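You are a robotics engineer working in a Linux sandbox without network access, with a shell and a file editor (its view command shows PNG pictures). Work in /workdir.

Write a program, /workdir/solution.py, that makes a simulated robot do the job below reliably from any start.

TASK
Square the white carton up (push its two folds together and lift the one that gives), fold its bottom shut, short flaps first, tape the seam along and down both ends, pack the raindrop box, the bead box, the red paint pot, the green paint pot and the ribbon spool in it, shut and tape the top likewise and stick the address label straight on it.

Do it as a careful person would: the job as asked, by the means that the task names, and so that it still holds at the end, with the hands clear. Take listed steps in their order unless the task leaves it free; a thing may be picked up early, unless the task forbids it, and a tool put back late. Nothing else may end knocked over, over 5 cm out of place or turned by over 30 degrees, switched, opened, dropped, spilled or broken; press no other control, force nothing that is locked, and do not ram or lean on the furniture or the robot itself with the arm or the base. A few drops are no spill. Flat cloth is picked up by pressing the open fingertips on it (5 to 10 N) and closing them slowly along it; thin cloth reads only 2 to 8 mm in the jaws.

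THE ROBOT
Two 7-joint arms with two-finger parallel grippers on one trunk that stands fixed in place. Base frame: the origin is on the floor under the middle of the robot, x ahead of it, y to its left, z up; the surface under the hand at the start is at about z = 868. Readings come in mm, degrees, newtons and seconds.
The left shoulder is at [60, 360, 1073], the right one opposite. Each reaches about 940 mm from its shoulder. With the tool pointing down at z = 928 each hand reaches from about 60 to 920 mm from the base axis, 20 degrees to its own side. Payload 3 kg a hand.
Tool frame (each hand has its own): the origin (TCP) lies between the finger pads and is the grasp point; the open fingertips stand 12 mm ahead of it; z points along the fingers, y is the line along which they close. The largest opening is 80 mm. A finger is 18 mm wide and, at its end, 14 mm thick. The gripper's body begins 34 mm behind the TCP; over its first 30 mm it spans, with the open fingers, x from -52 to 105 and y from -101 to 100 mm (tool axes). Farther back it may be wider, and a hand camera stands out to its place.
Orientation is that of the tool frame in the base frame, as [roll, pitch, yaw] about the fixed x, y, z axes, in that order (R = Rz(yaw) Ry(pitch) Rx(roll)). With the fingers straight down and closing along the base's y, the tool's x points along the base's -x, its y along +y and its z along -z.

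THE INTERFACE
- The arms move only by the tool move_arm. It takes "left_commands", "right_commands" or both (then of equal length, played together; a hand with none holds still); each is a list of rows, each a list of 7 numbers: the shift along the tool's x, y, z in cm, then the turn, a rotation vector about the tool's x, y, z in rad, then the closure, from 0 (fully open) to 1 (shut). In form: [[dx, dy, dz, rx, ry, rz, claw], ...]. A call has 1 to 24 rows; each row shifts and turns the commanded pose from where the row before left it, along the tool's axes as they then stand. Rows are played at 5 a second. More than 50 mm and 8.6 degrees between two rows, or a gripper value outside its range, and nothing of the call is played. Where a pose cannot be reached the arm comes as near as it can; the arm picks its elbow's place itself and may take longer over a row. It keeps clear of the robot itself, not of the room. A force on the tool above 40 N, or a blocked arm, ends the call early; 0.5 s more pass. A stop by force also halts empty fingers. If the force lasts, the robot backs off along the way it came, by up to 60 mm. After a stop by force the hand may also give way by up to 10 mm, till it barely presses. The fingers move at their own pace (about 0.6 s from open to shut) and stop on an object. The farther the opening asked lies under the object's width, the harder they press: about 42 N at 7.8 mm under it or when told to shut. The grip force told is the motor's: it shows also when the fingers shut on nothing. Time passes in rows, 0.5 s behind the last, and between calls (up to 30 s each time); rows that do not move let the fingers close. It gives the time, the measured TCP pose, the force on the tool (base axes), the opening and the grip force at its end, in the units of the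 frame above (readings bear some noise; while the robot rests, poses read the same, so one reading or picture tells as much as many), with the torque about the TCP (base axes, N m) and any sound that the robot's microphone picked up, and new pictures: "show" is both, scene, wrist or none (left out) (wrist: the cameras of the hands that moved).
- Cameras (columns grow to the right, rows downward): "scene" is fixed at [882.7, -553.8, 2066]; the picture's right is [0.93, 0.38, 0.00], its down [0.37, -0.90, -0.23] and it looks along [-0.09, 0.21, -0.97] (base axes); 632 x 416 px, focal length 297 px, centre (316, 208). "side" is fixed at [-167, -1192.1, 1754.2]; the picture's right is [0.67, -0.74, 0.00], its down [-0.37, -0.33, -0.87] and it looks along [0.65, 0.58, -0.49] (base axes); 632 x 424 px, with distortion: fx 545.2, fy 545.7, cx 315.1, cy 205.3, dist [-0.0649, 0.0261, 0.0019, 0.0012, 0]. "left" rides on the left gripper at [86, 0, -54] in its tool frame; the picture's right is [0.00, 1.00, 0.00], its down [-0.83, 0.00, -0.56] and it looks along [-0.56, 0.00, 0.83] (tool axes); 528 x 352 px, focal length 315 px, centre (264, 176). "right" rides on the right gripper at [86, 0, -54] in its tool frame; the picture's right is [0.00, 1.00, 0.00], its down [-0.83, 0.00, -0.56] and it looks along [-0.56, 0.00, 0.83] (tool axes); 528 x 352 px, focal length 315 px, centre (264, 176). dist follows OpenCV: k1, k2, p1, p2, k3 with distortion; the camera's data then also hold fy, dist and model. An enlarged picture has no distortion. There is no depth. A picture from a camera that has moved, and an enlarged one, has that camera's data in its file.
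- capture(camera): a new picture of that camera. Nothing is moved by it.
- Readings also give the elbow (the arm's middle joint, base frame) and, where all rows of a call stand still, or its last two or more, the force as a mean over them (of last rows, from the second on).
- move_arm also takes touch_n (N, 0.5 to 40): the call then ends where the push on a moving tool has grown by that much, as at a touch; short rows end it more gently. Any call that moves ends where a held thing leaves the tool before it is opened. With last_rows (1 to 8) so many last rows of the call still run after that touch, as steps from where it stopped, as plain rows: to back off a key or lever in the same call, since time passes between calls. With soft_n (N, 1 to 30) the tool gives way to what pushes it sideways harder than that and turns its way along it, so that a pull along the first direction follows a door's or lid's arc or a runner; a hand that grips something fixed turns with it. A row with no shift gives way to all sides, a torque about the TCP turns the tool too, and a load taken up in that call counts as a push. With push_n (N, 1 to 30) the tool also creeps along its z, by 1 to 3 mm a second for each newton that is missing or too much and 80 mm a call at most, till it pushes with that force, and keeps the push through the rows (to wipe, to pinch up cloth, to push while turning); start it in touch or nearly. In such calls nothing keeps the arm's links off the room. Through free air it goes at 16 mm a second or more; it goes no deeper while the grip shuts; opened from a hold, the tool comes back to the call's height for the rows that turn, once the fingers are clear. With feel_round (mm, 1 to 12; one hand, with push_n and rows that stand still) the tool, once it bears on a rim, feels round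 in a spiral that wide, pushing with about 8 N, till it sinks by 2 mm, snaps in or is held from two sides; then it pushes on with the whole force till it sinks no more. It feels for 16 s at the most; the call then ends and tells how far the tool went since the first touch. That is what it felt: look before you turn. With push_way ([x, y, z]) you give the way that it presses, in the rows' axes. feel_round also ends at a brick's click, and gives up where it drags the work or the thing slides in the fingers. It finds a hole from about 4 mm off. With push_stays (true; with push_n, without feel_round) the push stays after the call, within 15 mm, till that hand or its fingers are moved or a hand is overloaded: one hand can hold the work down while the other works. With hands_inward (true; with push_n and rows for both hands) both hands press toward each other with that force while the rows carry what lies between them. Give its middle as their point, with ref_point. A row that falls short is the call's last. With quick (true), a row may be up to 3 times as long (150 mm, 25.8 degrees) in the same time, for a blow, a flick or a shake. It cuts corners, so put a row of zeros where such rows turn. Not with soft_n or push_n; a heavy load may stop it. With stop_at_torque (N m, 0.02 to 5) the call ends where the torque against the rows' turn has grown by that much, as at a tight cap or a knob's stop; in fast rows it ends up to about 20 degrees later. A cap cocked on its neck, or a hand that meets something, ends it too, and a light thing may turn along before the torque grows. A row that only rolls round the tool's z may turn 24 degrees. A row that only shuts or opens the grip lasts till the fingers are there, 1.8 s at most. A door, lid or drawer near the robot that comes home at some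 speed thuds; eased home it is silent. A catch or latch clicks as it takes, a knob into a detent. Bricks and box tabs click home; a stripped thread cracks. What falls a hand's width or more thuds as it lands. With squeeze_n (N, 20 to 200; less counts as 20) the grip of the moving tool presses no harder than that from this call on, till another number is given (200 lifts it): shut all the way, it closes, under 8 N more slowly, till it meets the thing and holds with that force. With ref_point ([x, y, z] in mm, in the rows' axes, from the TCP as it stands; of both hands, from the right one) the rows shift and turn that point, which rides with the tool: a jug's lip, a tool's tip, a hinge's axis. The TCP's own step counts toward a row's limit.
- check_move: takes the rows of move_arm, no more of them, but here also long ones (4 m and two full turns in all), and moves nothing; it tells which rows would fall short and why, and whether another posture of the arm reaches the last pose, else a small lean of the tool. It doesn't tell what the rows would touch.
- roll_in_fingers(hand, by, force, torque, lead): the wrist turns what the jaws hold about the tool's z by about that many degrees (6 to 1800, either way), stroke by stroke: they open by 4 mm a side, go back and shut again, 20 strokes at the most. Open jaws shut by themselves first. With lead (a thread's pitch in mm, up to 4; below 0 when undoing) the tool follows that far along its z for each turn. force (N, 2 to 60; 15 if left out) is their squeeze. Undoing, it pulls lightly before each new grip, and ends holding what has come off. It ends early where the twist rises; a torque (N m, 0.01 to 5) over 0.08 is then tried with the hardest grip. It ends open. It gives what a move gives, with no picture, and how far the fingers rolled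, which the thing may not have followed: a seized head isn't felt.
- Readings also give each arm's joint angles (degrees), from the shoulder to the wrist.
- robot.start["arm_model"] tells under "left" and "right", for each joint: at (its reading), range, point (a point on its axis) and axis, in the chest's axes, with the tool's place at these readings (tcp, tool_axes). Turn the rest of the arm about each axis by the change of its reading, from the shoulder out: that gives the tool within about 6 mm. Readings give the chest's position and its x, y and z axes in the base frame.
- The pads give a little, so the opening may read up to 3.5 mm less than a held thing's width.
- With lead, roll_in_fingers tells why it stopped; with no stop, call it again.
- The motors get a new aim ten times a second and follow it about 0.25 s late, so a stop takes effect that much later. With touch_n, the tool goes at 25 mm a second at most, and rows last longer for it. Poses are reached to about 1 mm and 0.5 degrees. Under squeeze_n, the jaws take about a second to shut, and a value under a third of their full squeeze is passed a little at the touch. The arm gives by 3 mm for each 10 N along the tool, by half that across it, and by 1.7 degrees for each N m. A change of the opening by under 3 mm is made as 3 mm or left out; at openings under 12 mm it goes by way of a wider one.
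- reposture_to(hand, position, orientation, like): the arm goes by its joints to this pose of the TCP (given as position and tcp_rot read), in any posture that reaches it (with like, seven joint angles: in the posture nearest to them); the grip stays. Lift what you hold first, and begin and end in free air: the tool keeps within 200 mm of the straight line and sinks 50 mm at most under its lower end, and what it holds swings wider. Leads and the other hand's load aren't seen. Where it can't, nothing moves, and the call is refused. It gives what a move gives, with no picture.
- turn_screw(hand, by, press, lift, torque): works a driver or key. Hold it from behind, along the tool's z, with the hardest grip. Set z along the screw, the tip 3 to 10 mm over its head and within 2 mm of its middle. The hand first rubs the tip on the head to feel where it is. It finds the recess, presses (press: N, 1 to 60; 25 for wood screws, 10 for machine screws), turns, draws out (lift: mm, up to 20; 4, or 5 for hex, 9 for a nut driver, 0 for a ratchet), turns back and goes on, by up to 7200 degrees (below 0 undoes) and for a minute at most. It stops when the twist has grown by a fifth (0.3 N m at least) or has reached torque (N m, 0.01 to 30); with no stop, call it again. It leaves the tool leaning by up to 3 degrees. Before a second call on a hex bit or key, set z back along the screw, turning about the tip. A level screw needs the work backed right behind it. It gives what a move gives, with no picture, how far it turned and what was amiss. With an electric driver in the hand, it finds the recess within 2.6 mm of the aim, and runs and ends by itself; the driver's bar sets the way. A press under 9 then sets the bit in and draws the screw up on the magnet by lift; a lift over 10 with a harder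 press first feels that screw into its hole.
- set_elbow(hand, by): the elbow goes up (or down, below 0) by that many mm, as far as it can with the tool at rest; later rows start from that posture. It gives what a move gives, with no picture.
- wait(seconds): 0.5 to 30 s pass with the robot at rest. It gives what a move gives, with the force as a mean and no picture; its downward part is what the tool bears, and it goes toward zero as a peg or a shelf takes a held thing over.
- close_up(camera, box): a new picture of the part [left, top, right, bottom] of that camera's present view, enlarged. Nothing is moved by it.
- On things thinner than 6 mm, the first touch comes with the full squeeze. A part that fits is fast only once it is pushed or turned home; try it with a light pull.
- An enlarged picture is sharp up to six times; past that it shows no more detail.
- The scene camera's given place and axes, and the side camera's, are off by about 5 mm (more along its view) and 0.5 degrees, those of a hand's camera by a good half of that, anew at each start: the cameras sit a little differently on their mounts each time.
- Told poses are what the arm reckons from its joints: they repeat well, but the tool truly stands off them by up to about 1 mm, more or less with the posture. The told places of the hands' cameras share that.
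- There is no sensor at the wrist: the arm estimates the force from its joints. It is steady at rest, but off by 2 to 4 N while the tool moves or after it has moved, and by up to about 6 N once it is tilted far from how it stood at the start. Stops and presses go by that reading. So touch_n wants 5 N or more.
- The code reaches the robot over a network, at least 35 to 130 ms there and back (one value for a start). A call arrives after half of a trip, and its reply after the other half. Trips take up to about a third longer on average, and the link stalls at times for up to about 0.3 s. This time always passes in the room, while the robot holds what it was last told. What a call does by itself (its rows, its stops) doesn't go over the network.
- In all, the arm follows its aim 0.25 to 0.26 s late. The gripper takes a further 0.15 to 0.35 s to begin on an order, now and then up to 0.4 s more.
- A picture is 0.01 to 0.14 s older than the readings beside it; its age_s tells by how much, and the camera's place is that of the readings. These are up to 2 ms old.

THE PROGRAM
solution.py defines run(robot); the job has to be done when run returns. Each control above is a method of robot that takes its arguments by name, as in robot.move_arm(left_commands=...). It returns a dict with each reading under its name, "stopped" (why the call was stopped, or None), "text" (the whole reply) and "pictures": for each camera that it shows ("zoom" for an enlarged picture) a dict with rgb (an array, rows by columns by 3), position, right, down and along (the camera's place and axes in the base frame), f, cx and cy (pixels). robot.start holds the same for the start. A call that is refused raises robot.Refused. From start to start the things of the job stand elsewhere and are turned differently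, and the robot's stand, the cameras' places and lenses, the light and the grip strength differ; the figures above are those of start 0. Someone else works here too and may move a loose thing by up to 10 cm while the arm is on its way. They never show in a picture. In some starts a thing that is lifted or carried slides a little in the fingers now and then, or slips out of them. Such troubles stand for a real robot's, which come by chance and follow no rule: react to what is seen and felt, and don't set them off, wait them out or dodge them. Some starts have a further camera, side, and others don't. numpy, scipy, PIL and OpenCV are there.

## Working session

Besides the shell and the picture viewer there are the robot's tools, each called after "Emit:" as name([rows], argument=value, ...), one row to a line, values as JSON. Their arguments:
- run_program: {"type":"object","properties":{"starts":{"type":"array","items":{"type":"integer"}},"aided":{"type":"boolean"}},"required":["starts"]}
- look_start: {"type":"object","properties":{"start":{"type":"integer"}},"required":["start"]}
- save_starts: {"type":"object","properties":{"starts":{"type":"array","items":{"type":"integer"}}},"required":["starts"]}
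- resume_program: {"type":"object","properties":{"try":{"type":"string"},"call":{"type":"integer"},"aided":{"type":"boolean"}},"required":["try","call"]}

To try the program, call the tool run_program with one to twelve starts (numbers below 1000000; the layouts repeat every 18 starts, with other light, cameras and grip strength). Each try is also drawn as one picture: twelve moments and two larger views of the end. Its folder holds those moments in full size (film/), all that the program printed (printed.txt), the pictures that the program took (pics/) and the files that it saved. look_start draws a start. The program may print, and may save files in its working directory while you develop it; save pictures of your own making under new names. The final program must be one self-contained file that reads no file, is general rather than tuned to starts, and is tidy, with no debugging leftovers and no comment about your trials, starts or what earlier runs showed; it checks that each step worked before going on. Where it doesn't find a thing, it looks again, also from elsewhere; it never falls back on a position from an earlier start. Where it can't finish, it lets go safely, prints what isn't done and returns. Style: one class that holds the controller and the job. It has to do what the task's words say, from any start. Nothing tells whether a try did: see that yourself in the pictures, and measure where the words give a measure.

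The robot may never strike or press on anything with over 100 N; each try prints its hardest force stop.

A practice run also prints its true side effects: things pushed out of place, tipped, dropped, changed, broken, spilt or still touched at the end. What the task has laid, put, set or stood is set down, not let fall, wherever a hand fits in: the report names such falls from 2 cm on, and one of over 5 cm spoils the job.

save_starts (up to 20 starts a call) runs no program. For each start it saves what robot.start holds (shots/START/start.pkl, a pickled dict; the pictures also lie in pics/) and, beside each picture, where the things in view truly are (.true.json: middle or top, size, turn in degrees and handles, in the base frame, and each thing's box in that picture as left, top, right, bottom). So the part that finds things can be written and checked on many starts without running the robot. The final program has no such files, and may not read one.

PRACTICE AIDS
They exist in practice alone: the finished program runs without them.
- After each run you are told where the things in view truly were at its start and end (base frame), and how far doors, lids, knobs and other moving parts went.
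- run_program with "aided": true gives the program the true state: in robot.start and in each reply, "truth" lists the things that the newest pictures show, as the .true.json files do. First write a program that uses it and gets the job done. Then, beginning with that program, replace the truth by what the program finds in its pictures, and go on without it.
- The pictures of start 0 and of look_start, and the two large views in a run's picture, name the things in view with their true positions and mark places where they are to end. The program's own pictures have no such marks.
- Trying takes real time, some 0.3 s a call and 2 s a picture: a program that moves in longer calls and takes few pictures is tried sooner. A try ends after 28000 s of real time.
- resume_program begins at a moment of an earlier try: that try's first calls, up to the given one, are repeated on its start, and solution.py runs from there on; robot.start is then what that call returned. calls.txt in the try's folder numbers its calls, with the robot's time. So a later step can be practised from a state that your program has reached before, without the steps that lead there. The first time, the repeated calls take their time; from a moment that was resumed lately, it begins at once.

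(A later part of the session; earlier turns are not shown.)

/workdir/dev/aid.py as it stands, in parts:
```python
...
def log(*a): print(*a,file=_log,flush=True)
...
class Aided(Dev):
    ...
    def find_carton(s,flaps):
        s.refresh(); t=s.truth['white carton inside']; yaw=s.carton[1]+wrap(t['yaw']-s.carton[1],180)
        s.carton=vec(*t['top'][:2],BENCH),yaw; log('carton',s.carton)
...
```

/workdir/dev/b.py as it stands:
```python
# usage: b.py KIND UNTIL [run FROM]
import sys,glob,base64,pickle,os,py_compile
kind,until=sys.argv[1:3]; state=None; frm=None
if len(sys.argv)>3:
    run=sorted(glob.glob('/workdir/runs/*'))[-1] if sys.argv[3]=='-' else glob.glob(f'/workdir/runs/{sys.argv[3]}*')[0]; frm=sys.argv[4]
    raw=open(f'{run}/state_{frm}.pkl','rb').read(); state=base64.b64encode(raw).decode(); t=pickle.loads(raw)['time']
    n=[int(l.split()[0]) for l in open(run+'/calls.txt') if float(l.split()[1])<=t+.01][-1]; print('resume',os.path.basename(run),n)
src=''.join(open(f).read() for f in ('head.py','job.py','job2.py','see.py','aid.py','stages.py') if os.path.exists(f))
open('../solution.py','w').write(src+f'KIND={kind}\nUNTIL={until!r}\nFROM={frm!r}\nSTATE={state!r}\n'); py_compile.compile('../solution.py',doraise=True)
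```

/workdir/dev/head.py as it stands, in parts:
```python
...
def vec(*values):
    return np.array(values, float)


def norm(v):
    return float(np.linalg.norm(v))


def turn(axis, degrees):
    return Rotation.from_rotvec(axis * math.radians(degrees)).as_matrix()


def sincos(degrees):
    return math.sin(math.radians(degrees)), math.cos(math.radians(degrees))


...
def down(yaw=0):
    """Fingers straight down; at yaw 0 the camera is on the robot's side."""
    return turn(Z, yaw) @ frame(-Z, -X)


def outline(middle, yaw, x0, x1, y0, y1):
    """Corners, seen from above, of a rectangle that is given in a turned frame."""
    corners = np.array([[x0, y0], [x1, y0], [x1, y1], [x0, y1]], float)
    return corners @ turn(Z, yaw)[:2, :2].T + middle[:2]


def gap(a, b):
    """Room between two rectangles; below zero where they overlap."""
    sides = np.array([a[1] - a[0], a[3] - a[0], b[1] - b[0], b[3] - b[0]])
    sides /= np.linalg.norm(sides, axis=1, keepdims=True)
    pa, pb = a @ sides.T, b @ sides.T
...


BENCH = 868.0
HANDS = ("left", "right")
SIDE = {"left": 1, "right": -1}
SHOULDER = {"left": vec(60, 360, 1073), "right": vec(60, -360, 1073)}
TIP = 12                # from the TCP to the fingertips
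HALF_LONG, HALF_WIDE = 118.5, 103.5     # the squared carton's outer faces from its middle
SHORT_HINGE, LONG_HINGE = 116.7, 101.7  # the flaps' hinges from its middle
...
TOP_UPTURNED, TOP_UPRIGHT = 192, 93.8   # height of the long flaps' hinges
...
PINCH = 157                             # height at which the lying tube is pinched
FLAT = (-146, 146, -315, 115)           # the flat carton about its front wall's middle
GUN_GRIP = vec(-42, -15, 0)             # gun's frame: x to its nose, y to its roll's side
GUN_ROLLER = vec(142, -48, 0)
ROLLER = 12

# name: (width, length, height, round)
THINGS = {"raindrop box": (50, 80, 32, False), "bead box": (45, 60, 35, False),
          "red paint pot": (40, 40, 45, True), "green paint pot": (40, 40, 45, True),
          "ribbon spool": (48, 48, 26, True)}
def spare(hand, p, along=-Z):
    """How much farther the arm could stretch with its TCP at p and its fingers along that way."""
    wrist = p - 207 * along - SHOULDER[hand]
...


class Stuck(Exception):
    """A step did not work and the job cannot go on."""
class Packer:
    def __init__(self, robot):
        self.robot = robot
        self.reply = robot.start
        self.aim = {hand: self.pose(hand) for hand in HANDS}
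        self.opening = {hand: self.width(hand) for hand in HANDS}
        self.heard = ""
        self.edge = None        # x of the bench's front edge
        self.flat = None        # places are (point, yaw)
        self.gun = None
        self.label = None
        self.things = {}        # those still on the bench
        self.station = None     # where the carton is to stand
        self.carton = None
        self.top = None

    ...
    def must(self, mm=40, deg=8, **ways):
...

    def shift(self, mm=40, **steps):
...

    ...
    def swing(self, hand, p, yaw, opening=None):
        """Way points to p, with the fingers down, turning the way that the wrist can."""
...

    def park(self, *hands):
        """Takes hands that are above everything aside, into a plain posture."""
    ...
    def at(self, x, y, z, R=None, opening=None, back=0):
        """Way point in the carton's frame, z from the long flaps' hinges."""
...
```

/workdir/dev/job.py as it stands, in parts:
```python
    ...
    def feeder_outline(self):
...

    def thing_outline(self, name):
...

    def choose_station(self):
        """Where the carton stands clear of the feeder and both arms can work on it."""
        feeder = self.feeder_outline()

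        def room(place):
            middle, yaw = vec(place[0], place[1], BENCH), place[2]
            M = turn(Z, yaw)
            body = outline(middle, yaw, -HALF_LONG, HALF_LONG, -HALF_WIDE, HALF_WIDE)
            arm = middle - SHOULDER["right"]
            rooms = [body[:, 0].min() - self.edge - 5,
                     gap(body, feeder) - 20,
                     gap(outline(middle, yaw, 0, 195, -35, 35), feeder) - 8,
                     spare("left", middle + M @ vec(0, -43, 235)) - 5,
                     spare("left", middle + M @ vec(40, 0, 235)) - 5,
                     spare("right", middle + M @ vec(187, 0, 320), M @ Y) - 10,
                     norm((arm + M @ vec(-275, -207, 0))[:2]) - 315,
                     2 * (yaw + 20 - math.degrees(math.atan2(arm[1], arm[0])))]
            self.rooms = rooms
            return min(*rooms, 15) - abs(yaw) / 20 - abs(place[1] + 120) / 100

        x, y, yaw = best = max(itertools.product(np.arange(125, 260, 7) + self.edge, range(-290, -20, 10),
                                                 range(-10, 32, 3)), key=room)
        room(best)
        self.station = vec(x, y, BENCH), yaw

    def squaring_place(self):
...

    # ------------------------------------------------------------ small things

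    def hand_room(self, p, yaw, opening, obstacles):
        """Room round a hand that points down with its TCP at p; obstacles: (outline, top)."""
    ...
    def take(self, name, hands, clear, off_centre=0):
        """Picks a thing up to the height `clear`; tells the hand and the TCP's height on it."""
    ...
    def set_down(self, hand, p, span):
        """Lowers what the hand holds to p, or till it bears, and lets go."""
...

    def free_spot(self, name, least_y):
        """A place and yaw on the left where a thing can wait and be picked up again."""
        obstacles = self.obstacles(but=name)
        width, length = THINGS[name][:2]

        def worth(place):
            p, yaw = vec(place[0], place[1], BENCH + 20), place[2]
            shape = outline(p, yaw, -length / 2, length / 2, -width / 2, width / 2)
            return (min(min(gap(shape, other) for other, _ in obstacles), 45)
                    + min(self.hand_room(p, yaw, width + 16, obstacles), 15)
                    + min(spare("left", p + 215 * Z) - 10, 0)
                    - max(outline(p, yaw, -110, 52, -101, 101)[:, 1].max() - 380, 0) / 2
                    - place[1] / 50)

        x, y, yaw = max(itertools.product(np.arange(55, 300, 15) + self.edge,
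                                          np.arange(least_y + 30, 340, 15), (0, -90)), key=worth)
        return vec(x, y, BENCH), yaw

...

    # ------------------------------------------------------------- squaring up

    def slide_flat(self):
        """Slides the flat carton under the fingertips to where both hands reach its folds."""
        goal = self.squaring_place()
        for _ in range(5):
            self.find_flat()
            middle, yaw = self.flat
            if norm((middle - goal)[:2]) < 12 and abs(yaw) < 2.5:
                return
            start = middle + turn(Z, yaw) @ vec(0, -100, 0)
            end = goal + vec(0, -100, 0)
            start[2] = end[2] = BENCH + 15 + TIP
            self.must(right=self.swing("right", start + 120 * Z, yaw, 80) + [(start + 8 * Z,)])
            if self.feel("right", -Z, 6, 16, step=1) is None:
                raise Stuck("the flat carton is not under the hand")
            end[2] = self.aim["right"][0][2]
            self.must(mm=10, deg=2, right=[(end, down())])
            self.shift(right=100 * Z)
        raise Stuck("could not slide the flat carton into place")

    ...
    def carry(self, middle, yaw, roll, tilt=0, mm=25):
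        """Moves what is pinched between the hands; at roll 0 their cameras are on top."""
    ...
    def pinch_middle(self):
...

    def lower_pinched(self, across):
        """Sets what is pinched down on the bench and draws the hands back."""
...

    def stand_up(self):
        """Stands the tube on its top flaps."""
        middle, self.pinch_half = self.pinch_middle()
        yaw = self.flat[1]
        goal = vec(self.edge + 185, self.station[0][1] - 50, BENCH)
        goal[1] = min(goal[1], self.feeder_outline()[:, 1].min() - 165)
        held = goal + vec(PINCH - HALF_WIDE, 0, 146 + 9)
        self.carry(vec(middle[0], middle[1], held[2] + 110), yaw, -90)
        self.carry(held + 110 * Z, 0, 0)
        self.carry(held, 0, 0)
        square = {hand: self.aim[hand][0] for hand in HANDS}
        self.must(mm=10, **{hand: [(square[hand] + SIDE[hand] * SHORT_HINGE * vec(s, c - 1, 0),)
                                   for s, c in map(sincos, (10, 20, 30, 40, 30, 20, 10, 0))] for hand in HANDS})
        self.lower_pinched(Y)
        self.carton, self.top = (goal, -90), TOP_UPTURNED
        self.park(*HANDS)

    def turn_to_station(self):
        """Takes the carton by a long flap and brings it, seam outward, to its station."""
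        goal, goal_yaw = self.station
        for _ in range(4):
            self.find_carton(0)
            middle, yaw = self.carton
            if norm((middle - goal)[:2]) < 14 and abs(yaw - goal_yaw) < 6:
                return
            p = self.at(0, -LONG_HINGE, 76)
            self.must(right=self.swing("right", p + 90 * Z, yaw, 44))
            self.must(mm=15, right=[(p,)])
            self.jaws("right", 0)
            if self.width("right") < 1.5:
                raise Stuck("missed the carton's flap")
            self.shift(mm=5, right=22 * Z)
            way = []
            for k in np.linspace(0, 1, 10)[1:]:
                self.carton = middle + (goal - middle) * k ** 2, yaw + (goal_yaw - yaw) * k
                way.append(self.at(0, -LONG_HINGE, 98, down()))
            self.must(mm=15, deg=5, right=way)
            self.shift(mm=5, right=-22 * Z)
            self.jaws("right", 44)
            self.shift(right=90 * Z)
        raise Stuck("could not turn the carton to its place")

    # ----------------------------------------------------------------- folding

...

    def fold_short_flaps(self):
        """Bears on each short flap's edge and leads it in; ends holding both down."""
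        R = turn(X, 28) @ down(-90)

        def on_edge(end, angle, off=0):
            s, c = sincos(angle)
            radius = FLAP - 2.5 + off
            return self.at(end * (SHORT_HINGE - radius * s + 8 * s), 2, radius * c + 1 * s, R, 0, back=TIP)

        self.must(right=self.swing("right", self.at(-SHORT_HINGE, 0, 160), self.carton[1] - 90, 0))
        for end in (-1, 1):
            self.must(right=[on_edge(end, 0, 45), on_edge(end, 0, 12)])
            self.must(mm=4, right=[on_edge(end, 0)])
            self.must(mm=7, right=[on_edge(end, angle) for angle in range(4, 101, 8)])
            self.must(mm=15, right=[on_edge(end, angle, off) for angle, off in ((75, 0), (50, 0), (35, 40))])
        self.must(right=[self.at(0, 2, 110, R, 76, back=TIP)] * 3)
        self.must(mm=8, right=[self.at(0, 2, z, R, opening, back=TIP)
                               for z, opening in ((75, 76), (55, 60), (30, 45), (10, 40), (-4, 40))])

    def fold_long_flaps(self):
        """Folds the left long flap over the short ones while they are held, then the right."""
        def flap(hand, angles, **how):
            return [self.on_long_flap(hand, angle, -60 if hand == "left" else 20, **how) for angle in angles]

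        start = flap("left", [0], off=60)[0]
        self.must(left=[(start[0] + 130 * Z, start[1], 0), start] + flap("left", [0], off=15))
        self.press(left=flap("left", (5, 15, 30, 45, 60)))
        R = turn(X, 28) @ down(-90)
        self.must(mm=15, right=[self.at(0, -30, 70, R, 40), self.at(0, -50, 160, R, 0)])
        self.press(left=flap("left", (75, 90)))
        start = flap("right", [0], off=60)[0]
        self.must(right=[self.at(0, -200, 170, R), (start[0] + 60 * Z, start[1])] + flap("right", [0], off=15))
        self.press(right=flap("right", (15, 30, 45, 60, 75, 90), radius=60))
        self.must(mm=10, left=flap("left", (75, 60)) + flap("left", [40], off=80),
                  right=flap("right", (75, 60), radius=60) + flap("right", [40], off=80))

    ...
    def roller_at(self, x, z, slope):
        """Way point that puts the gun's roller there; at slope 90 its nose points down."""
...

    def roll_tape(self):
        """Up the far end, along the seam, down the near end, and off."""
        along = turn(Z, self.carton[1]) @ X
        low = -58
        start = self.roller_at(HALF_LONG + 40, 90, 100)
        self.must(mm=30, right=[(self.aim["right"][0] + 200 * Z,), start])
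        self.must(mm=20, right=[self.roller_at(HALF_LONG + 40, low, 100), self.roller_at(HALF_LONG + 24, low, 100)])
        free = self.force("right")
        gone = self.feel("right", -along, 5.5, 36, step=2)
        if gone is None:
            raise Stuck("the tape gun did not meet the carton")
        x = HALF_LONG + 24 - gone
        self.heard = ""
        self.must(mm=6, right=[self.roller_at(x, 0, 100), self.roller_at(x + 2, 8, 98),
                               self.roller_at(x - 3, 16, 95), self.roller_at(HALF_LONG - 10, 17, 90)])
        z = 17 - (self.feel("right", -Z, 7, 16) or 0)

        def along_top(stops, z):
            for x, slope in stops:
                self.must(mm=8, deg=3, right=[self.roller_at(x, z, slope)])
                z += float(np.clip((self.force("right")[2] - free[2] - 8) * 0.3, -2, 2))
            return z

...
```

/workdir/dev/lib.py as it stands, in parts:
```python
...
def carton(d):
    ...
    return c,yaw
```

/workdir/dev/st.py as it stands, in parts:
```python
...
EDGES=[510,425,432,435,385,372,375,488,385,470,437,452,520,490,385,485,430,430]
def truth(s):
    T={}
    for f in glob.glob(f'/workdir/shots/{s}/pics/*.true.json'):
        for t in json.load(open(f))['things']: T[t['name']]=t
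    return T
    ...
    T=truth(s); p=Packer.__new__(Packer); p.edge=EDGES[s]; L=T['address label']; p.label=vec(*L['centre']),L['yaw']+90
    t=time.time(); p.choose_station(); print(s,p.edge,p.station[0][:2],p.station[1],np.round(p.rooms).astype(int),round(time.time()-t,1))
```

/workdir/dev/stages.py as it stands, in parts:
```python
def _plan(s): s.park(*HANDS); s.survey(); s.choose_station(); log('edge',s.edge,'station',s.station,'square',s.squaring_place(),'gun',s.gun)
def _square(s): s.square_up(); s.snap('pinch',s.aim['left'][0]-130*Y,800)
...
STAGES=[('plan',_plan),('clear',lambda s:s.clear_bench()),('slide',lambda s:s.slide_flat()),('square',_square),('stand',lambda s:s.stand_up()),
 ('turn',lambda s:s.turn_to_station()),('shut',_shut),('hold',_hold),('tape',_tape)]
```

View /workdir/pics/s.png

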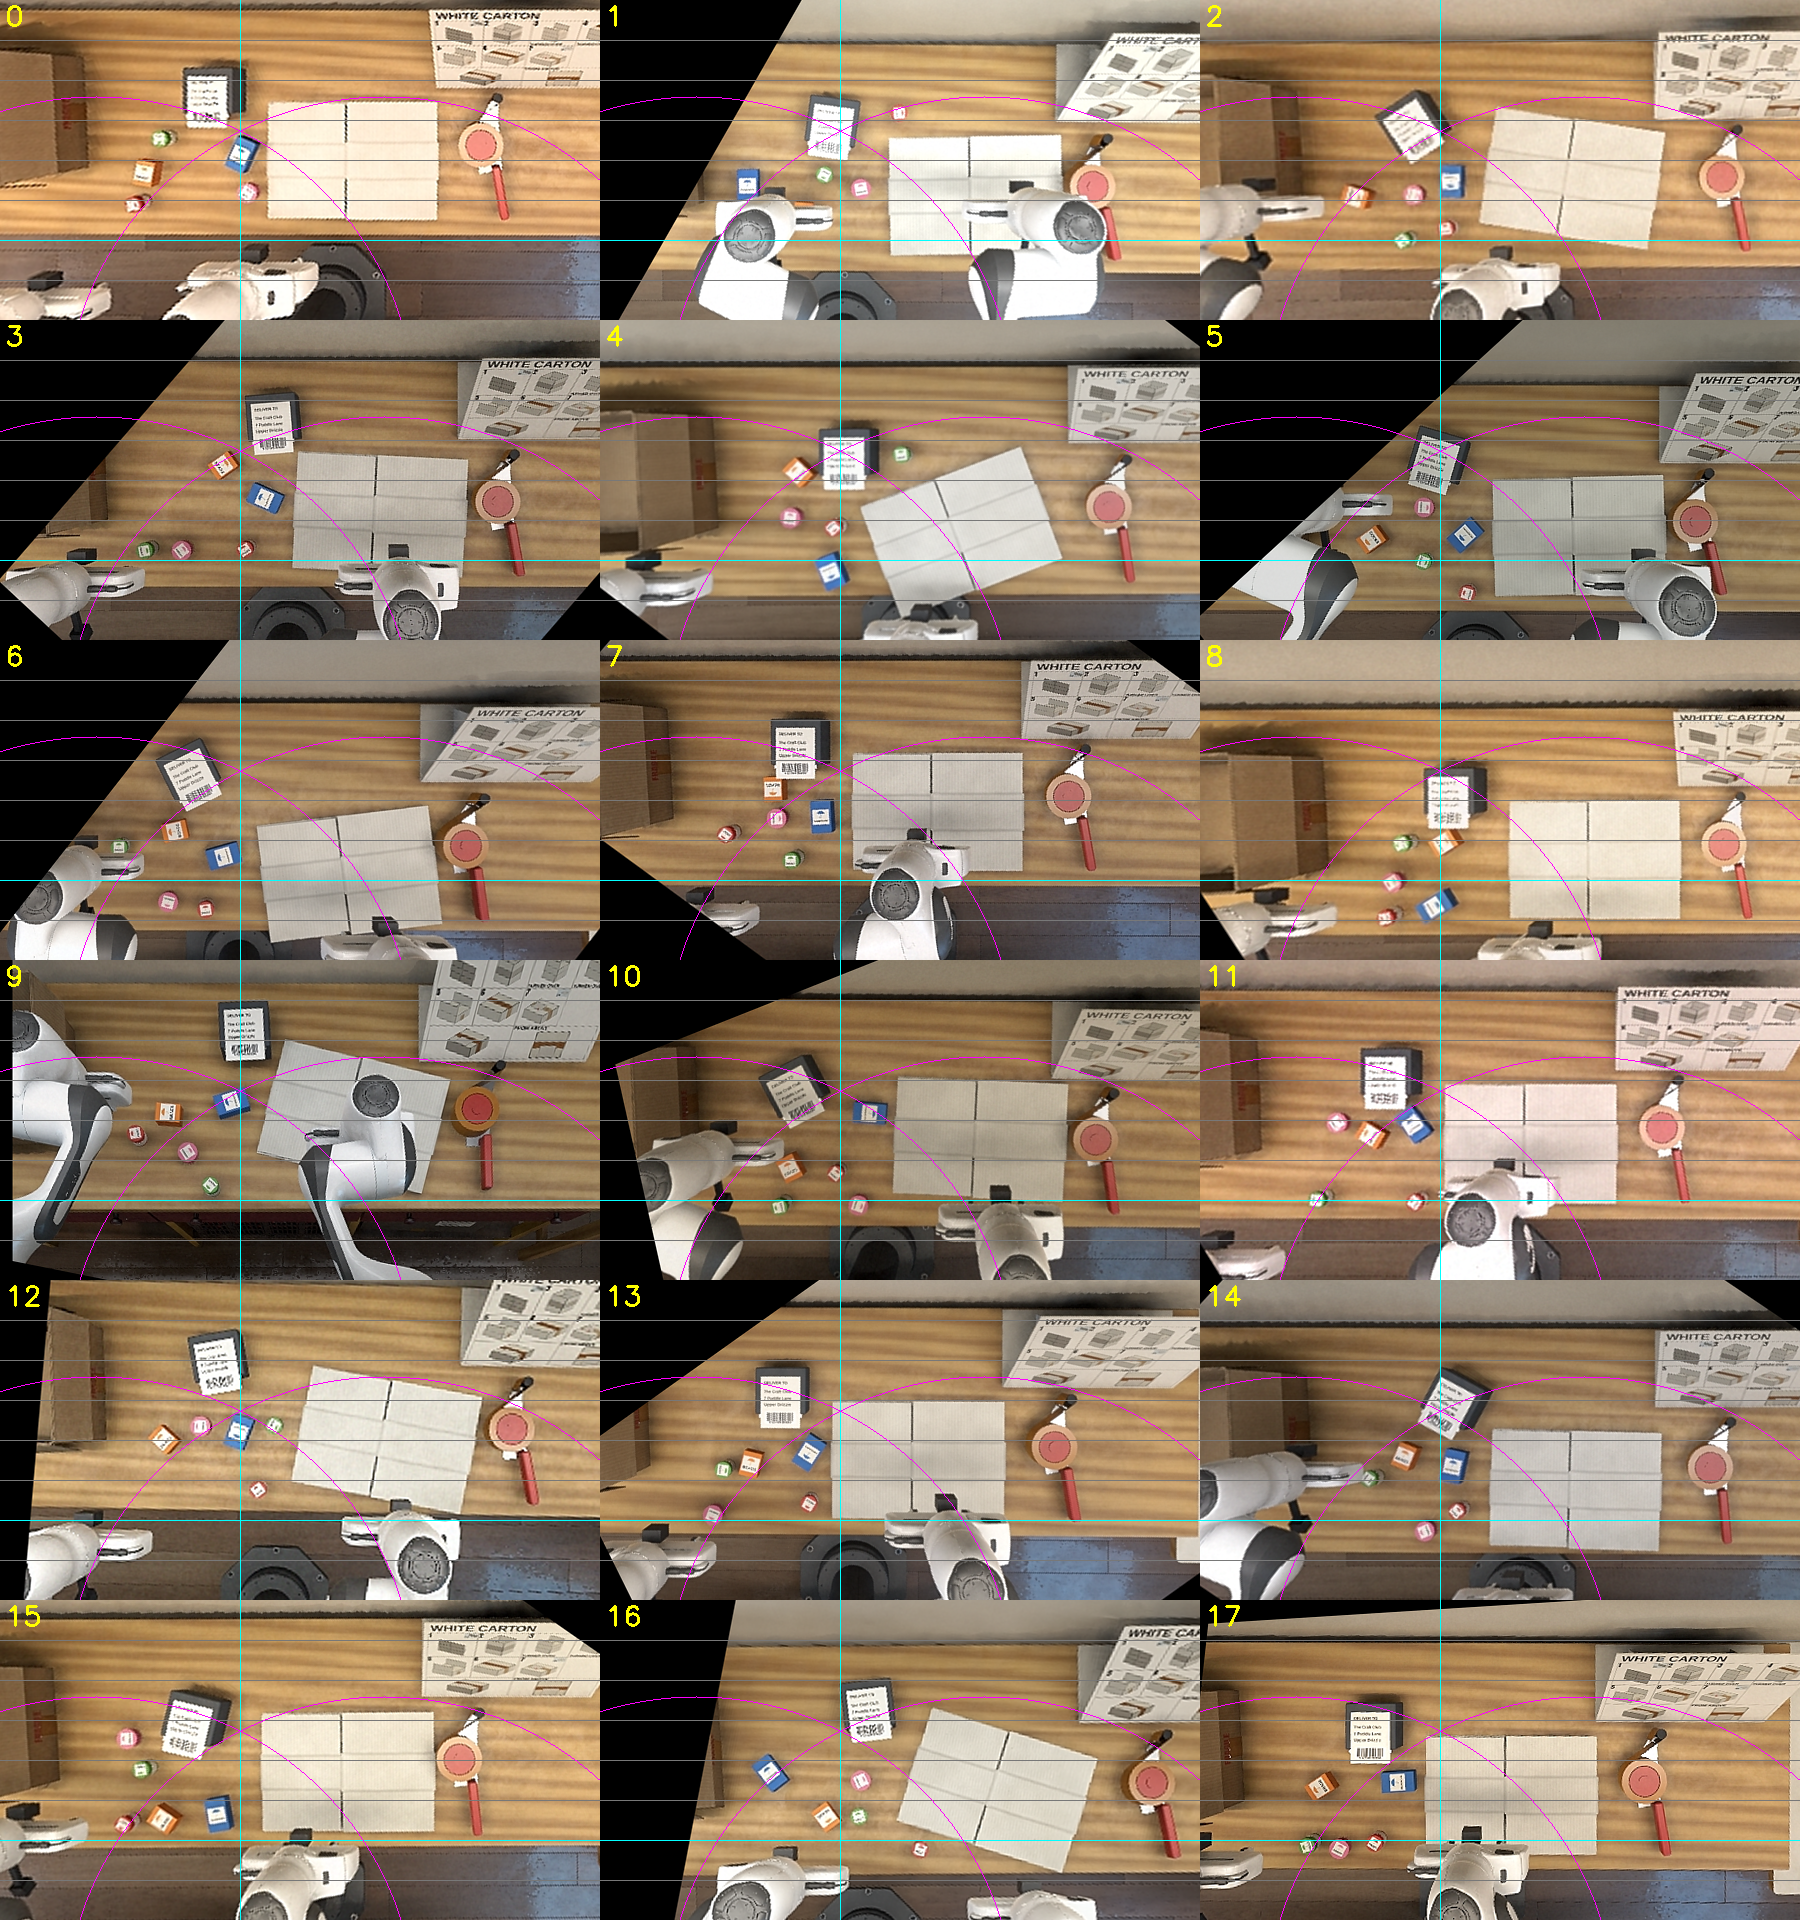

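```bash
cd /workdir/dev; python3 - <<'E'
s=open('job.py').read()
a=s.index('    def choose_station'); b=s.index('    # ------------------------------------------------------------ small things')
s=s[:a]+'''    def choose_places(self):
        """Where the carton is squared up, taped and packed, clear of the rest and in reach."""
        feeder = self.feeder_outline()
        roll = self.gun[0] + turn(Z, self.gun[1]) @ GUN_ROLL
        behind_gun = outline(vec(self.edge + 385, roll[1]), 0, 0, 200, -300, 150)

        def room(place):
            middle, yaw = vec(place[0], place[1], BENCH), place[2]
            M = turn(Z, yaw)
            body = outline(middle, yaw, -HALF_LONG, HALF_LONG, -HALF_WIDE, HALF_WIDE)
            arm = middle - SHOULDER["right"]
            self.rooms = rooms = [
                body[:, 0].min() - self.edge + 10,
                gap(body, feeder) - 20,
                gap(outline(middle, yaw, 0, 200, -35, 35), feeder) - 10,
                gap(outline(middle, yaw, 100, 260, -280, 0), behind_gun),
                body[:, 1].min() - roll[1] - 260,
                spare("left", middle + M @ vec(40, LONG_HINGE, 300)) - 10,
                spare("right", middle + M @ vec(190, 0, 320), M @ Y) - 10,
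                norm((arm + M @ vec(-275, -207, 0))[:2]) - 310,
                2 * (yaw + 22 - math.degrees(math.atan2(arm[1], arm[0])))]
            return min(*rooms, 25) - abs(yaw) / 10 - place[1] / 50

        x, y, yaw = best = max(itertools.product(np.arange(120, 280, 8) + self.edge, range(-290, -60, 10),
                                                 range(-6, 28, 3)), key=room)
        room(best)
        self.station = vec(x, y, BENCH), yaw

        def rightmost(x, z, least):
            """The farthest place to the right, from `least` on, that the left hand has in reach."""
            return next(y for y in np.arange(least, 300, 5) if spare("left", vec(x, y, BENCH + z)) > 15)

        x = self.edge + 128
        self.packing = vec(x, rightmost(x, 240, y - 50) + 50, BENCH), 0
        x = self.edge + 100
        self.squaring = vec(x, rightmost(x, 190, roll[1] + 142 - FLAT[2] + 135) - 135, BENCH), 0

'''+s[b:]
s=s.replace("goal = self.squaring_place()","goal = self.squaring[0]")
a=s.index('    def free_spot'); b=s.index('    # ------------------------------------------------------------- squaring up')
s=s[:a]+'''    def free_spot(self, name, hand, zones):
        """A place and yaw where a thing can wait and the left hand can pick it up again."""
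        obstacles = self.obstacles(but=name)
        width, length = THINGS[name][:2]

        def worth(place):
            p, yaw = vec(place[0], place[1], BENCH + 20), place[2]
            shape = outline(p, yaw, -length / 2, length / 2, -width / 2, width / 2)
            reach = min(spare("left", p + 215 * Z), spare(hand, p + 110 * Z))
            return (min(min(gap(shape, other) for other, _ in obstacles), 40)
                    + min(self.hand_room(p, yaw, width + 16, obstacles), 15)
                    + 5 * min(reach - 10, 0) + 5 * min(gap(shape, zones[0]) - 10, 0)
                    - 25 * (min(gap(shape, zone) for zone in zones) < 8)
                    - max(outline(p, yaw, -110, 52, -101, 101)[:, 1].max() - 390, 0) / 2
                    - abs(place[1] - 150) / 50)

        x, y, yaw = max(itertools.product(np.arange(55, 300, 16) + self.edge, range(-100, 340, 16), (0, -90)),
                        key=worth)
        return vec(x, y, BENCH), yaw

    def clear_bench(self):
        """Moves the things that lie where the carton is to be worked on, or out of reach."""
        zones = [outline(*self.flat, -160, 160, -330, 130), outline(*self.squaring, -170, 170, -340, 165),
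                 outline(*self.station, -175, 230, -200, 175), outline(*self.packing, -135, 135, -150, 165),
                 outline(vec(self.edge + 120, self.station[0][1]), 0, -170, 170, -170, 170)]
        for name in sorted(self.things, key=lambda n: -self.things[n][0][1]):
            for _ in range(3):
                if (min(gap(self.thing_outline(name), zone) for zone in zones) > 0
                        and spare("left", self.things[name][0] + 135 * Z) > 5):
                    break
                hand, height, span = self.take(name, HANDS, BENCH + 125)
                spot, yaw = self.free_spot(name, hand, zones)
                self.must(**{hand: self.swing(hand, spot + 125 * Z, yaw)})
                self.set_down(hand, spot + height * Z, span)
                self.shift(**{hand: 100 * Z})
                self.things[name] = spot, yaw + (0 if span == THINGS[name][0] else 90)
        self.park(*HANDS)

'''+s[b:]
a=s.index('    def stand_up'); b=s.index('    # ----------------------------------------------------------------- folding')
s=s[:a]+'''    def stand_up(self):
        """Stands the tube on its top flaps, and bends it past square once so that it stays."""
        middle, self.pinch_half = self.pinch_middle()
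        goal = vec(self.edge + 120, self.station[0][1], BENCH)
        held = goal + vec(PINCH - HALF_WIDE, 0, 146 + 9)
        self.carry(vec(middle[0], middle[1], held[2] + 110), self.flat[1], -90)
        self.carry(held + 110 * Z, 0, 0)
        self.carry(held, 0, 0)
        bends = [sincos(angle) for angle in (10, 20, 30, 40, 30, 20, 10, 0)]
        self.must(mm=15, **{hand: [(self.aim[hand][0] + SHORT_HINGE * vec((side - 1) * s, side * (c - 1), 0),)
                                   for s, c in bends] for hand, side in SIDE.items()})
        self.lower_pinched(Y)
        self.carton, self.top = (goal, 90), TOP_UPTURNED
        self.park(*HANDS)

    def carry_by_flaps(self, goal, goal_yaw):
        """Takes the open carton by both long flaps, which keeps it square, and sets it elsewhere."""
        def grips(z, opening=None):
            return {hand: self.at(40 * side, side * LONG_HINGE, z, down(-90 - 90 * side), opening)
                    for hand, side in SIDE.items()}

        for _ in range(4):
            self.find_carton(0)
            middle, yaw = self.carton
            if norm((middle - goal)[:2]) < 14 and abs(yaw - goal_yaw) < 5:
                return
            for hand, (p, _, _) in grips(135).items():
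                self.must(**{hand: self.swing(hand, p, yaw - 90 - 90 * SIDE[hand], 44)})
            self.must(mm=15, **{hand: [point] for hand, point in grips(76).items()})
            self.must(**{hand: [(None, None, 0)] * 5 for hand in HANDS})
            if all(self.width(hand) > 1.5 for hand in HANDS):
                self.shift(mm=4, left=12 * Z, right=12 * Z)
                way = []
                for k in np.linspace(0, 1, 10)[1:]:
                    self.carton = middle + (goal - middle) * k ** 2, yaw + (goal_yaw - yaw) * k
                    way.append(grips(88))
                self.must(mm=15, deg=4, **{hand: [point[hand] for point in way] for hand in HANDS})
                self.shift(mm=4, left=-12 * Z, right=-12 * Z)
            self.must(**{hand: [grips(76, 44)[hand]] * 4 + [grips(135)[hand]] for hand in HANDS})
            self.park(*HANDS)
        raise Stuck("could not bring the carton to its place")

'''+s[b:]
s=s.replace("self.roller_at(HALF_LONG + 40, 90, 100)","self.roller_at(HALF_LONG + 32, 60, 92)")
s=s.replace("[self.roller_at(HALF_LONG + 40, low, 100), self.roller_at(HALF_LONG + 24, low, 100)]","[self.roller_at(HALF_LONG + 32, low, 92), self.roller_at(HALF_LONG + 24, low, 92)]")
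s=s.replace("self.roller_at(x, 0, 100), self.roller_at(x + 2, 8, 98),","self.roller_at(x, 0, 92), self.roller_at(x + 2, 8, 92),").replace("self.roller_at(x - 3, 16, 95)","self.roller_at(x - 3, 16, 92)")
open('job.py','w').write(s)
s=open('head.py').read()
s=s.replace("GUN_ROLLER = vec(142, -48, 0)\n","GUN_ROLLER = vec(142, -48, 0)\nGUN_ROLL = vec(37, 11, 0)\n")
s=s.replace("        self.station = None     # where the carton is to stand\n","        self.squaring = None    # where the carton is squared up, taped and packed\n        self.station = None\n        self.packing = None\n")
open('head.py','w').write(s)
s=open('stages.py').read()
s=s.replace("s.choose_station(); log('edge',s.edge,'station',s.station,'square',s.squaring_place(),'gun',s.gun)","s.choose_places(); log('edge',s.edge,'station',s.station,'square',s.squaring[0],'pack',s.packing[0],'gun',s.gun)").replace("s.turn_to_station()","s.carry_by_flaps(*s.station)")
open('stages.py','w').write(s)
s=open('st.py').read()
s=s.replace("t=time.time(); p.choose_station(); print(s,p.edge,p.station[0][:2],p.station[1],np.round(p.rooms).astype(int),round(time.time()-t,1))",
"p.gun=vec(p.edge+170,ROLL[s]-11,897),10; t=time.time(); p.choose_places(); print(s,p.edge,p.station[0][:2],p.station[1],np.round(p.rooms).astype(int),p.packing[0][:2],p.squaring[0][:2],round(time.time()-t,1))")
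s=s.replace("def truth","ROLL=[-600,-630,-700,-640,-670,-640,-560,-570,-705,-590,-630,-555,-680,-535,-675,-545,-765,-505]\ndef truth")
open('st.py','w').write(s)
E
python3 st.py
```

```text
0 510 [ 638. -120.] 3 [ 14  27  54  57 104   5   5   5   5] [638. -55.] [ 610.         -136.74213214] 0.5
1 425 [ 585. -200.] 15 [29 21 63 43 33 21 19 22 40] [ 553. -145.] [ 525.         -166.74213214] 0.5
2 432 [ 584. -200.] 15 [ 21  50  53 112 103  22  20  21  40] [ 560. -140.] [ 532.         -236.74213214] 0.5
3 435 [ 571. -240.] 12 [ 9 65  1 10  8  2 40  7 42] [ 563. -135.] [ 535.         -176.74213214] 0.5
4 385 [ 553. -240.] 18 [33 35 24 47 29 22 41 27 53] [ 513. -180.] [ 485.         -206.74213214] 0.5
5 372 [ 548. -210.] 21 [38 29 44 50 25 48 39 27 52] [ 500. -190.] [ 472.         -176.74213214] 0.5
6 375 [ 551. -130.] 24 [36 86 40 59 21 95 23 22 42] [ 503. -130.] [475.         -96.74213214] 0.5
7 488 [ 616. -160.] 9 [  5  58 123  11  23  12   7  10  22] [616. -85.] [ 588.         -106.74213214] 0.5
8 385 [ 545. -270.] 27 [17 25 27 75 23 18 25 90 77] [ 513. -180.] [ 485.         -241.74213214] 0.5
9 470 [ 606. -190.] 12 [ 9 85 13 10  8  8  8 22 33] [ 598. -105.] [ 570.         -126.74213214] 0.5
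10 437 [ 589. -200.] 15 [ 21  57 108  45  33  18  15  26  40] [ 565. -135.] [ 537.         -166.74213214] 0.5
11 452 [ 604. -150.] 12 [ 25  43 103  12  13  31   9  12  26] [ 580. -120.] [552.         -91.74213214] 0.5
12 520 [ 640. -120.] 3 [  6  46  42 137 184   4   3   7   5] [648. -45.] [ 620.         -216.74213214] 0.5
13 490 [ 626. -110.] 6 [ 17  64 133  13  43  24   5   5   8] [618. -80.] [590.         -71.74213214] 0.5
14 385 [ 553. -240.] 21 [30 69 49 58 30 26 33 45 59] [ 513. -180.] [ 485.         -211.74213214] 0.5
15 485 [ 613. -140.] 9 [ 5 37 78  6 18 24 10  5 19] [613. -85.] [585.         -81.74213214] 0.5
16 430 [ 566. -250.] 15 [  5  69  11 131 118   4  35  25  49] [ 558. -140.] [ 530.         -301.74213214] 0.5
17 430 [ 590. -100.] 15 [29 38 93 19  8 70  9  8 22] [ 558. -100.] [530.         -41.74213214] 0.5
```

```bash
cd /workdir/dev; python3 b.py Aided tape
```

```text
(no output)
```

Emit:
run_program(starts=[13], aided=true)

```text
start 13: the program ran to its end; ended at 270 s after 169 calls; force stops 1, the hardest at 40 N; side effects: order carton back bottom is still touched; order carton front bottom is still touched; picture: runs/035_start13/film.png
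truly, at the start (base frame, mm): white carton middle [660.0, -80.0, 870.0], turned -90.0 degrees; raindrop box middle [681.0, 88.0, 884.0], turned 57.0 degrees; white carton inside top [620.0, -80.0, 971.0], turned -90.0 degrees; bead box middle [653.0, 230.0, 885.0], turned -104.0 degrees; red paint pot middle [560.0, 86.0, 890.0], turned 61.0 degrees; green paint pot middle [641.0, 294.0, 890.0], turned 172.0 degrees; ribbon spool middle [526.0, 324.0, 881.0], turned 68.0 degrees; address label middle [808.0, 150.0, 943.0], turned -90.0 degrees; white carton back wall middle [660.0, -280.0, 881.0], turned to 178.0 degrees (shut 90.0, open 0.0); white carton back bottom flap middle [564.0, -280.0, 881.0], turned to 0.0 degrees (shut 90.0, open 0.0); white carton left wall middle [660.0, -65.0, 877.0], turned to 2.0 degrees (shut 90.0, open 0.0); white carton right wall middle [660.0, -295.0, 873.0], turned to 2.0 degrees (shut 90.0, open 0.0); white carton left bottom flap middle [568.0, -65.0, 877.0], turned to 0.0 degrees (shut 90.0, open 0.0); white carton front bottom flap middle [564.0, -80.0, 870.0], turned to 0.0 degrees (shut 90.0, open 0.0); white carton back top flap middle [756.0, -280.0, 881.0], turned to 0.0 degrees (shut 90.0, open 0.0); white carton left top flap middle [752.0, -65.0, 877.0], turned to 0.0 degrees (shut 90.0, open 0.0)
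truly, at the end (base frame, mm): white carton middle [655.0, -80.0, 1015.0], turned -158.0 degrees; raindrop box middle [545.0, 203.0, 884.0], turned 0.0 degrees; white carton inside top [692.0, -175.0, 1054.0], turned -158.0 degrees; bead box middle [653.0, 230.0, 885.0], turned -104.0 degrees; red paint pot middle [754.0, 285.0, 890.0], turned -31.0 degrees; green paint pot middle [641.0, 294.0, 890.0], turned 172.0 degrees; ribbon spool middle [526.0, 324.0, 881.0], turned 68.0 degrees; address label middle [808.0, 150.0, 943.0], turned -90.0 degrees; white carton back bottom flap middle [727.0, -268.0, 1111.0], turned to 2.3 degrees (shut 90.0, open 0.0); white carton front bottom flap middle [655.0, -82.0, 1111.0], turned to 2.2 degrees (shut 90.0, open 0.0); white carton right bottom flap middle [620.0, -204.0, 1088.0], turned to 51.6 degrees (shut 90.0, open 0.0); white carton right wall middle [583.0, -218.0, 1014.0], turned to 89.3 degrees (shut 90.0, open 0.0); white carton left bottom flap middle [766.0, -145.0, 1092.0], turned to 46.0 degrees (shut 90.0, open 0.0); white carton front top flap middle [655.0, -81.0, 918.0], turned to 0.7 degrees (shut 90.0, open 0.0); white carton back wall middle [728.0, -270.0, 1014.0], turned to 90.7 degrees (shut 90.0, open 0.0); white carton right top flap middle [583.0, -218.0, 922.0], turned to 0.0 degrees (shut 90.0, open 0.0)
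truly, parts that move: white carton back wall turns from 90 (shut) to 0 (open) degrees: 178 at the start, 87.4 to 178 on the way, 90.7 at the end; white carton back bottom flap turns from 90 (shut) to 0 (open) degrees: 0 at the start, -4.5 to 2.3 on the way, 2.3 at the end; white carton left wall turns from 90 (shut) to 0 (open) degrees: 2 at the start, 2 to 92.7 on the way, 87.5 at the end; white carton right wall turns from 90 (shut) to 0 (open) degrees: 2 at the start, 2 to 92.7 on the way, 89.3 at the end; white carton left bottom flap turns from 90 (shut) to 0 (open) degrees: 0 at the start, 0 to 87.6 on the way, 46 at the end; white carton front bottom flap turns from 90 (shut) to 0 (open) degrees: 0 at the start, -1.5 to 10.5 on the way, 2.2 at the end; white carton back top flap turns from 90 (shut) to 0 (open) degrees: 0 at the start, -0.2 to 0.4 on the way, 0.4 at the end; white carton left top flap turns from 90 (shut) to 0 (open) degrees: 0 at the start, 0 to 0.1 on the way, 0 at the end
STUCK shut stopped in row 20 (right hand): the force on the tool passed its limit at 40 N (the readings are from after the stop); the commanded pose is now the measured one
```

```bash
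cd /workdir/dev; ./G - | grep -E "STOP|SHORT|STUCK|==|edge"; ./G - stand
```

```text
== plan t=0.0
edge 490 station (array([626., -90., 868.]), 6) square [590. -41.7 868. ] pack [618. -80. 868.] gun (array([669., -516., 897.]), 10.0)
== clear t=9.2
== slide t=68.3
== square t=85.6
== stand t=148.6
== turn t=181.3
== shut t=215.9
270 _shut.fold_long_flaps R[666 -260 1187] F[0 2 -1] w1 STOP stopped in row 20 (right hand): the force on the tool passed its limit at 40 N ( | C[655 -80 1014] y-158 t90 lw88 lb46 rb52
STUCK shut stopped in row 20 (right hand): the force on the tool passed its limit at 40 N (the readings are from after the stop); the commanded pose is now the measured one
== stand t=148.6
151 stand_up.carry L[593 83 1132] F[0 13 -4] w62 R[592 -179 1133] F[0 -9 -2] w62 | C[592 -48 979] y-90 t1 lw89
154 stand_up.carry L[664 40 1133] F[-1 12 -3] w63 R[663 -222 1133] F[1 -7 -2] w62 | C[509 -90 1132] y-89 t90 lw89
156 stand_up.carry L[663 40 1022] F[-1 12 -2] w63 R[663 -221 1023] F[1 -9 -2] w62 | C[509 -90 1022] y-89 t90 lw89
161 stand_up L[664 40 1021] F[-1 13 -3] w63 R[663 -221 1024] F[-2 -9 -2] w62 | C[509 -91 1015] y-92 t88 lw93
168 stand_up.lower_pinched L[662 94 1045] F[0 1 -2] w62 R[663 -274 1046] F[0 2 -3] w62 | C[508 -90 1014] y-92 t90 lw92
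181 stand_up.park R[400 -400 1230] F[-3 1 1] w62 q[-6 -38 0 131 0 87 -6] 
== turn t=181.3
carton (array([610., -94., 868.]), 88.0)
185 carry_by_flaps L[509 -51 1196] F[0 1 0] w44 
190 carry_by_flaps R[710 -139 1195] F[-2 0 -1] w44 
192 carry_by_flaps L[509 -51 1136] F[1 0 0] w44 R[711 -139 1136] F[0 0 0] w44 
194 carry_by_flaps L[510 -51 1137] F[1 1 1] w3 R[711 -139 1136] F[-2 1 -1] w3 
195 carry_by_flaps L[510 -51 1148] F[0 1 -2] w3 R[711 -139 1148] F[-2 0 -3] w3 | C[508 -90 1026] y-92 t90 lw92
201 carry_by_flaps L[635 17 1149] F[1 0 -1] w3 R[612 -201 1149] F[-1 1 -1] w3 | C[597 7 1026] y-165 t90 lw92
202 carry_by_flaps L[655 14 1149] F[0 1 -1] w3 R[597 -197 1148] F[-1 -2 -1] w3 | C[616 11 1027] y-174 t90 lw92
204 carry_by_flaps L[655 14 1137] F[1 1 0] w3 R[598 -196 1136] F[-2 -1 0] w3 | C[616 11 1015] y-174 t90 lw92
206 carry_by_flaps L[655 14 1196] F[0 0 0] w44 R[597 -196 1196] F[0 1 0] w43 | C[616 11 1014] y-174 t90 lw92
216 carry_by_flaps.park R[400 -400 1230] F[-1 -1 1] w43 q[-7 -38 0 131 0 87 -7] 
carton (array([627., -90., 868.]), np.float64(6.0))
== shut t=215.9
219 _shut.fold_short_flaps R[510 -101 1221] F[-1 -1 0] w0 
221 _shut.fold_short_flaps R[510 -105 1180] F[-2 1 0] w0 
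222 _shut.fold_short_flaps R[510 -105 1171] F[-2 1 7] w0 
228 _shut.fold_short_flaps R[599 -96 1064] F[1 2 4] w0 | C[602 14 1014] y-169 t90 bb-3 lw88 rb96
228 _shut.fold_short_flaps R[598 -95 1058] F[-2 0 4] w0 | C[602 14 1014] y-169 t90 bb-4 lw88 rb100
231 _shut.fold_short_flaps R[584 -97 1184] F[-1 1 -2] w0 | C[601 16 1014] y-169 t90 lw88 rb51
233 _shut.fold_short_flaps R[741 -80 1181] F[0 1 0] w0 
234 _shut.fold_short_flaps R[741 -80 1172] F[0 1 3] w0 | C[601 15 1014] y-169 t90 lw88 rb51
240 _shut.fold_short_flaps R[654 -92 1078] F[-2 2 28] w0 | C[612 19 1014] y-170 t90 lw88 lb87 rb63
240 _shut.fold_short_flaps R[655 -92 1077] F[-4 0 38] w0 | C[611 19 1014] y-170 t90 lw88 lb88 rb64
243 _shut.fold_short_flaps R[668 -88 1185] F[-1 0 -2] w0 | C[611 20 1014] y-170 t90 lw88 lb46 rb54
244 _shut.fold_short_flaps R[626 -94 1182] F[0 0 -2] w76 
249 _shut.fold_short_flaps R[626 -93 1071] F[-2 0 9] w39 | C[627 21 1014] y-168 t90 bb-3 lw88 lb68 rb91
253 _shut.fold_long_flaps L[554 36 1130] F[0 3 -2] w0 | C[627 21 1014] y-168 t90 bb-3 lw88 lb68 rb92
254 fold_long_flaps.press L[556 17 1132] F[-3 7 -1] w0 | C[628 18 1014] y-168 t90 bb-3 lw88 lb68 rb92
255 fold_long_flaps.press L[557 4 1134] F[-5 7 -2] w0 | C[627 13 1014] y-169 t90 lw91 lb69 fb8 rb92
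257 fold_long_flaps.press L[561 -14 1134] F[-1 8 4] w0 | C[630 -4 1014] y-170 t90 lw92 lb69 fb10 rb92
258 fold_long_flaps.press L[563 -31 1127] F[-4 8 8] w0 | C[632 -22 1014] y-168 t91 lw92 lb68 fb10 ft-6 rb91
259 fold_long_flaps.press L[565 -45 1114] F[-1 7 6] w0 | C[634 -39 1013] y-168 t91 lw92 lb68 fb10 ft-9 rb91
262 _shut.fold_long_flaps R[630 -139 1221] F[-1 2 -2] w0 | C[642 -47 1014] y-163 t90 lw92 lb47 rb59
264 fold_long_flaps.press L[566 -55 1103] F[-1 3 18] w0 | C[644 -56 1014] y-163 t90 lw87 lb47 ft-6 rb52
265 fold_long_flaps.press L[565 -58 1081] F[-1 2 13] w0 | C[653 -83 1014] y-160 t90 lw88 lb47 ft-3 rb52
270 _shut.fold_long_flaps R[666 -260 1187] F[0 2 -1] w1 STOP stopped in row 20 (right hand): the force on the tool passed its limit at 40 N ( | C[655 -80 1014] y-158 t90 lw88 lb46 rb52
STUCK shut stopped in row 20 (right hand): the force on the tool passed its limit at 40 N (the readings are from after the stop); the commanded pose is now the measured one
```

```bash
cd /workdir/dev; python3 - <<'E'
s=open('job.py').read()
a=s.index('    def fold_short_flaps'); b=s.index('    def fold_long_flaps')
s=s[:a]+'''    def fold_short_flaps(self):
        """Folds each short flap in, then holds both down with the open right hand."""
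        R = turn(X, 20) @ down(-90)

        def on_face(end, angle, lift=0):
            """The fingers slide toward the hinge as they push, which keeps the carton in place."""
            s, c = sincos(angle)
            radius = np.interp(angle, (0, 55, 103), (88, 66, 70))
            return self.at(end * (SHORT_HINGE + 15 - radius * s), 0, radius * c + lift, R, 0, back=TIP)

        self.must(right=self.swing("right", self.at(-140, 0, 135), self.carton[1] - 90, 0))
        for end in (-1, 1):
            self.must(mm=25, right=[on_face(end, -10, 35), on_face(end, -10)])
            self.must(mm=9, right=[on_face(end, angle) for angle in (0, 15, 30, 45, 60, 75, 90, 103)])
            self.must(mm=20, right=[on_face(end, 70), on_face(end, 70, 100)])
        self.must(right=[self.at(0, 0, 115, R, 80, back=TIP)] * 3 + [self.at(0, 0, 80, R, back=TIP)])
        self.must(mm=8, right=[self.at(0, 0, 40, R, back=TIP), self.at(0, 0, 10, R, 56, back=TIP),
                               self.at(0, 2, 0, turn(X, 28) @ down(-90), back=TIP)])

'''+s[b:]
s=s.replace("[self.at(0, -30, 70, R, 40), self.at(0, -50, 160, R, 0)]","[self.at(0, -30, 70, R), self.at(0, -50, 160, R, 0)]")
open('job.py','w').write(s)
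E
python3 b.py Aided tape - shut
```

```text
resume 035_start13 142
```

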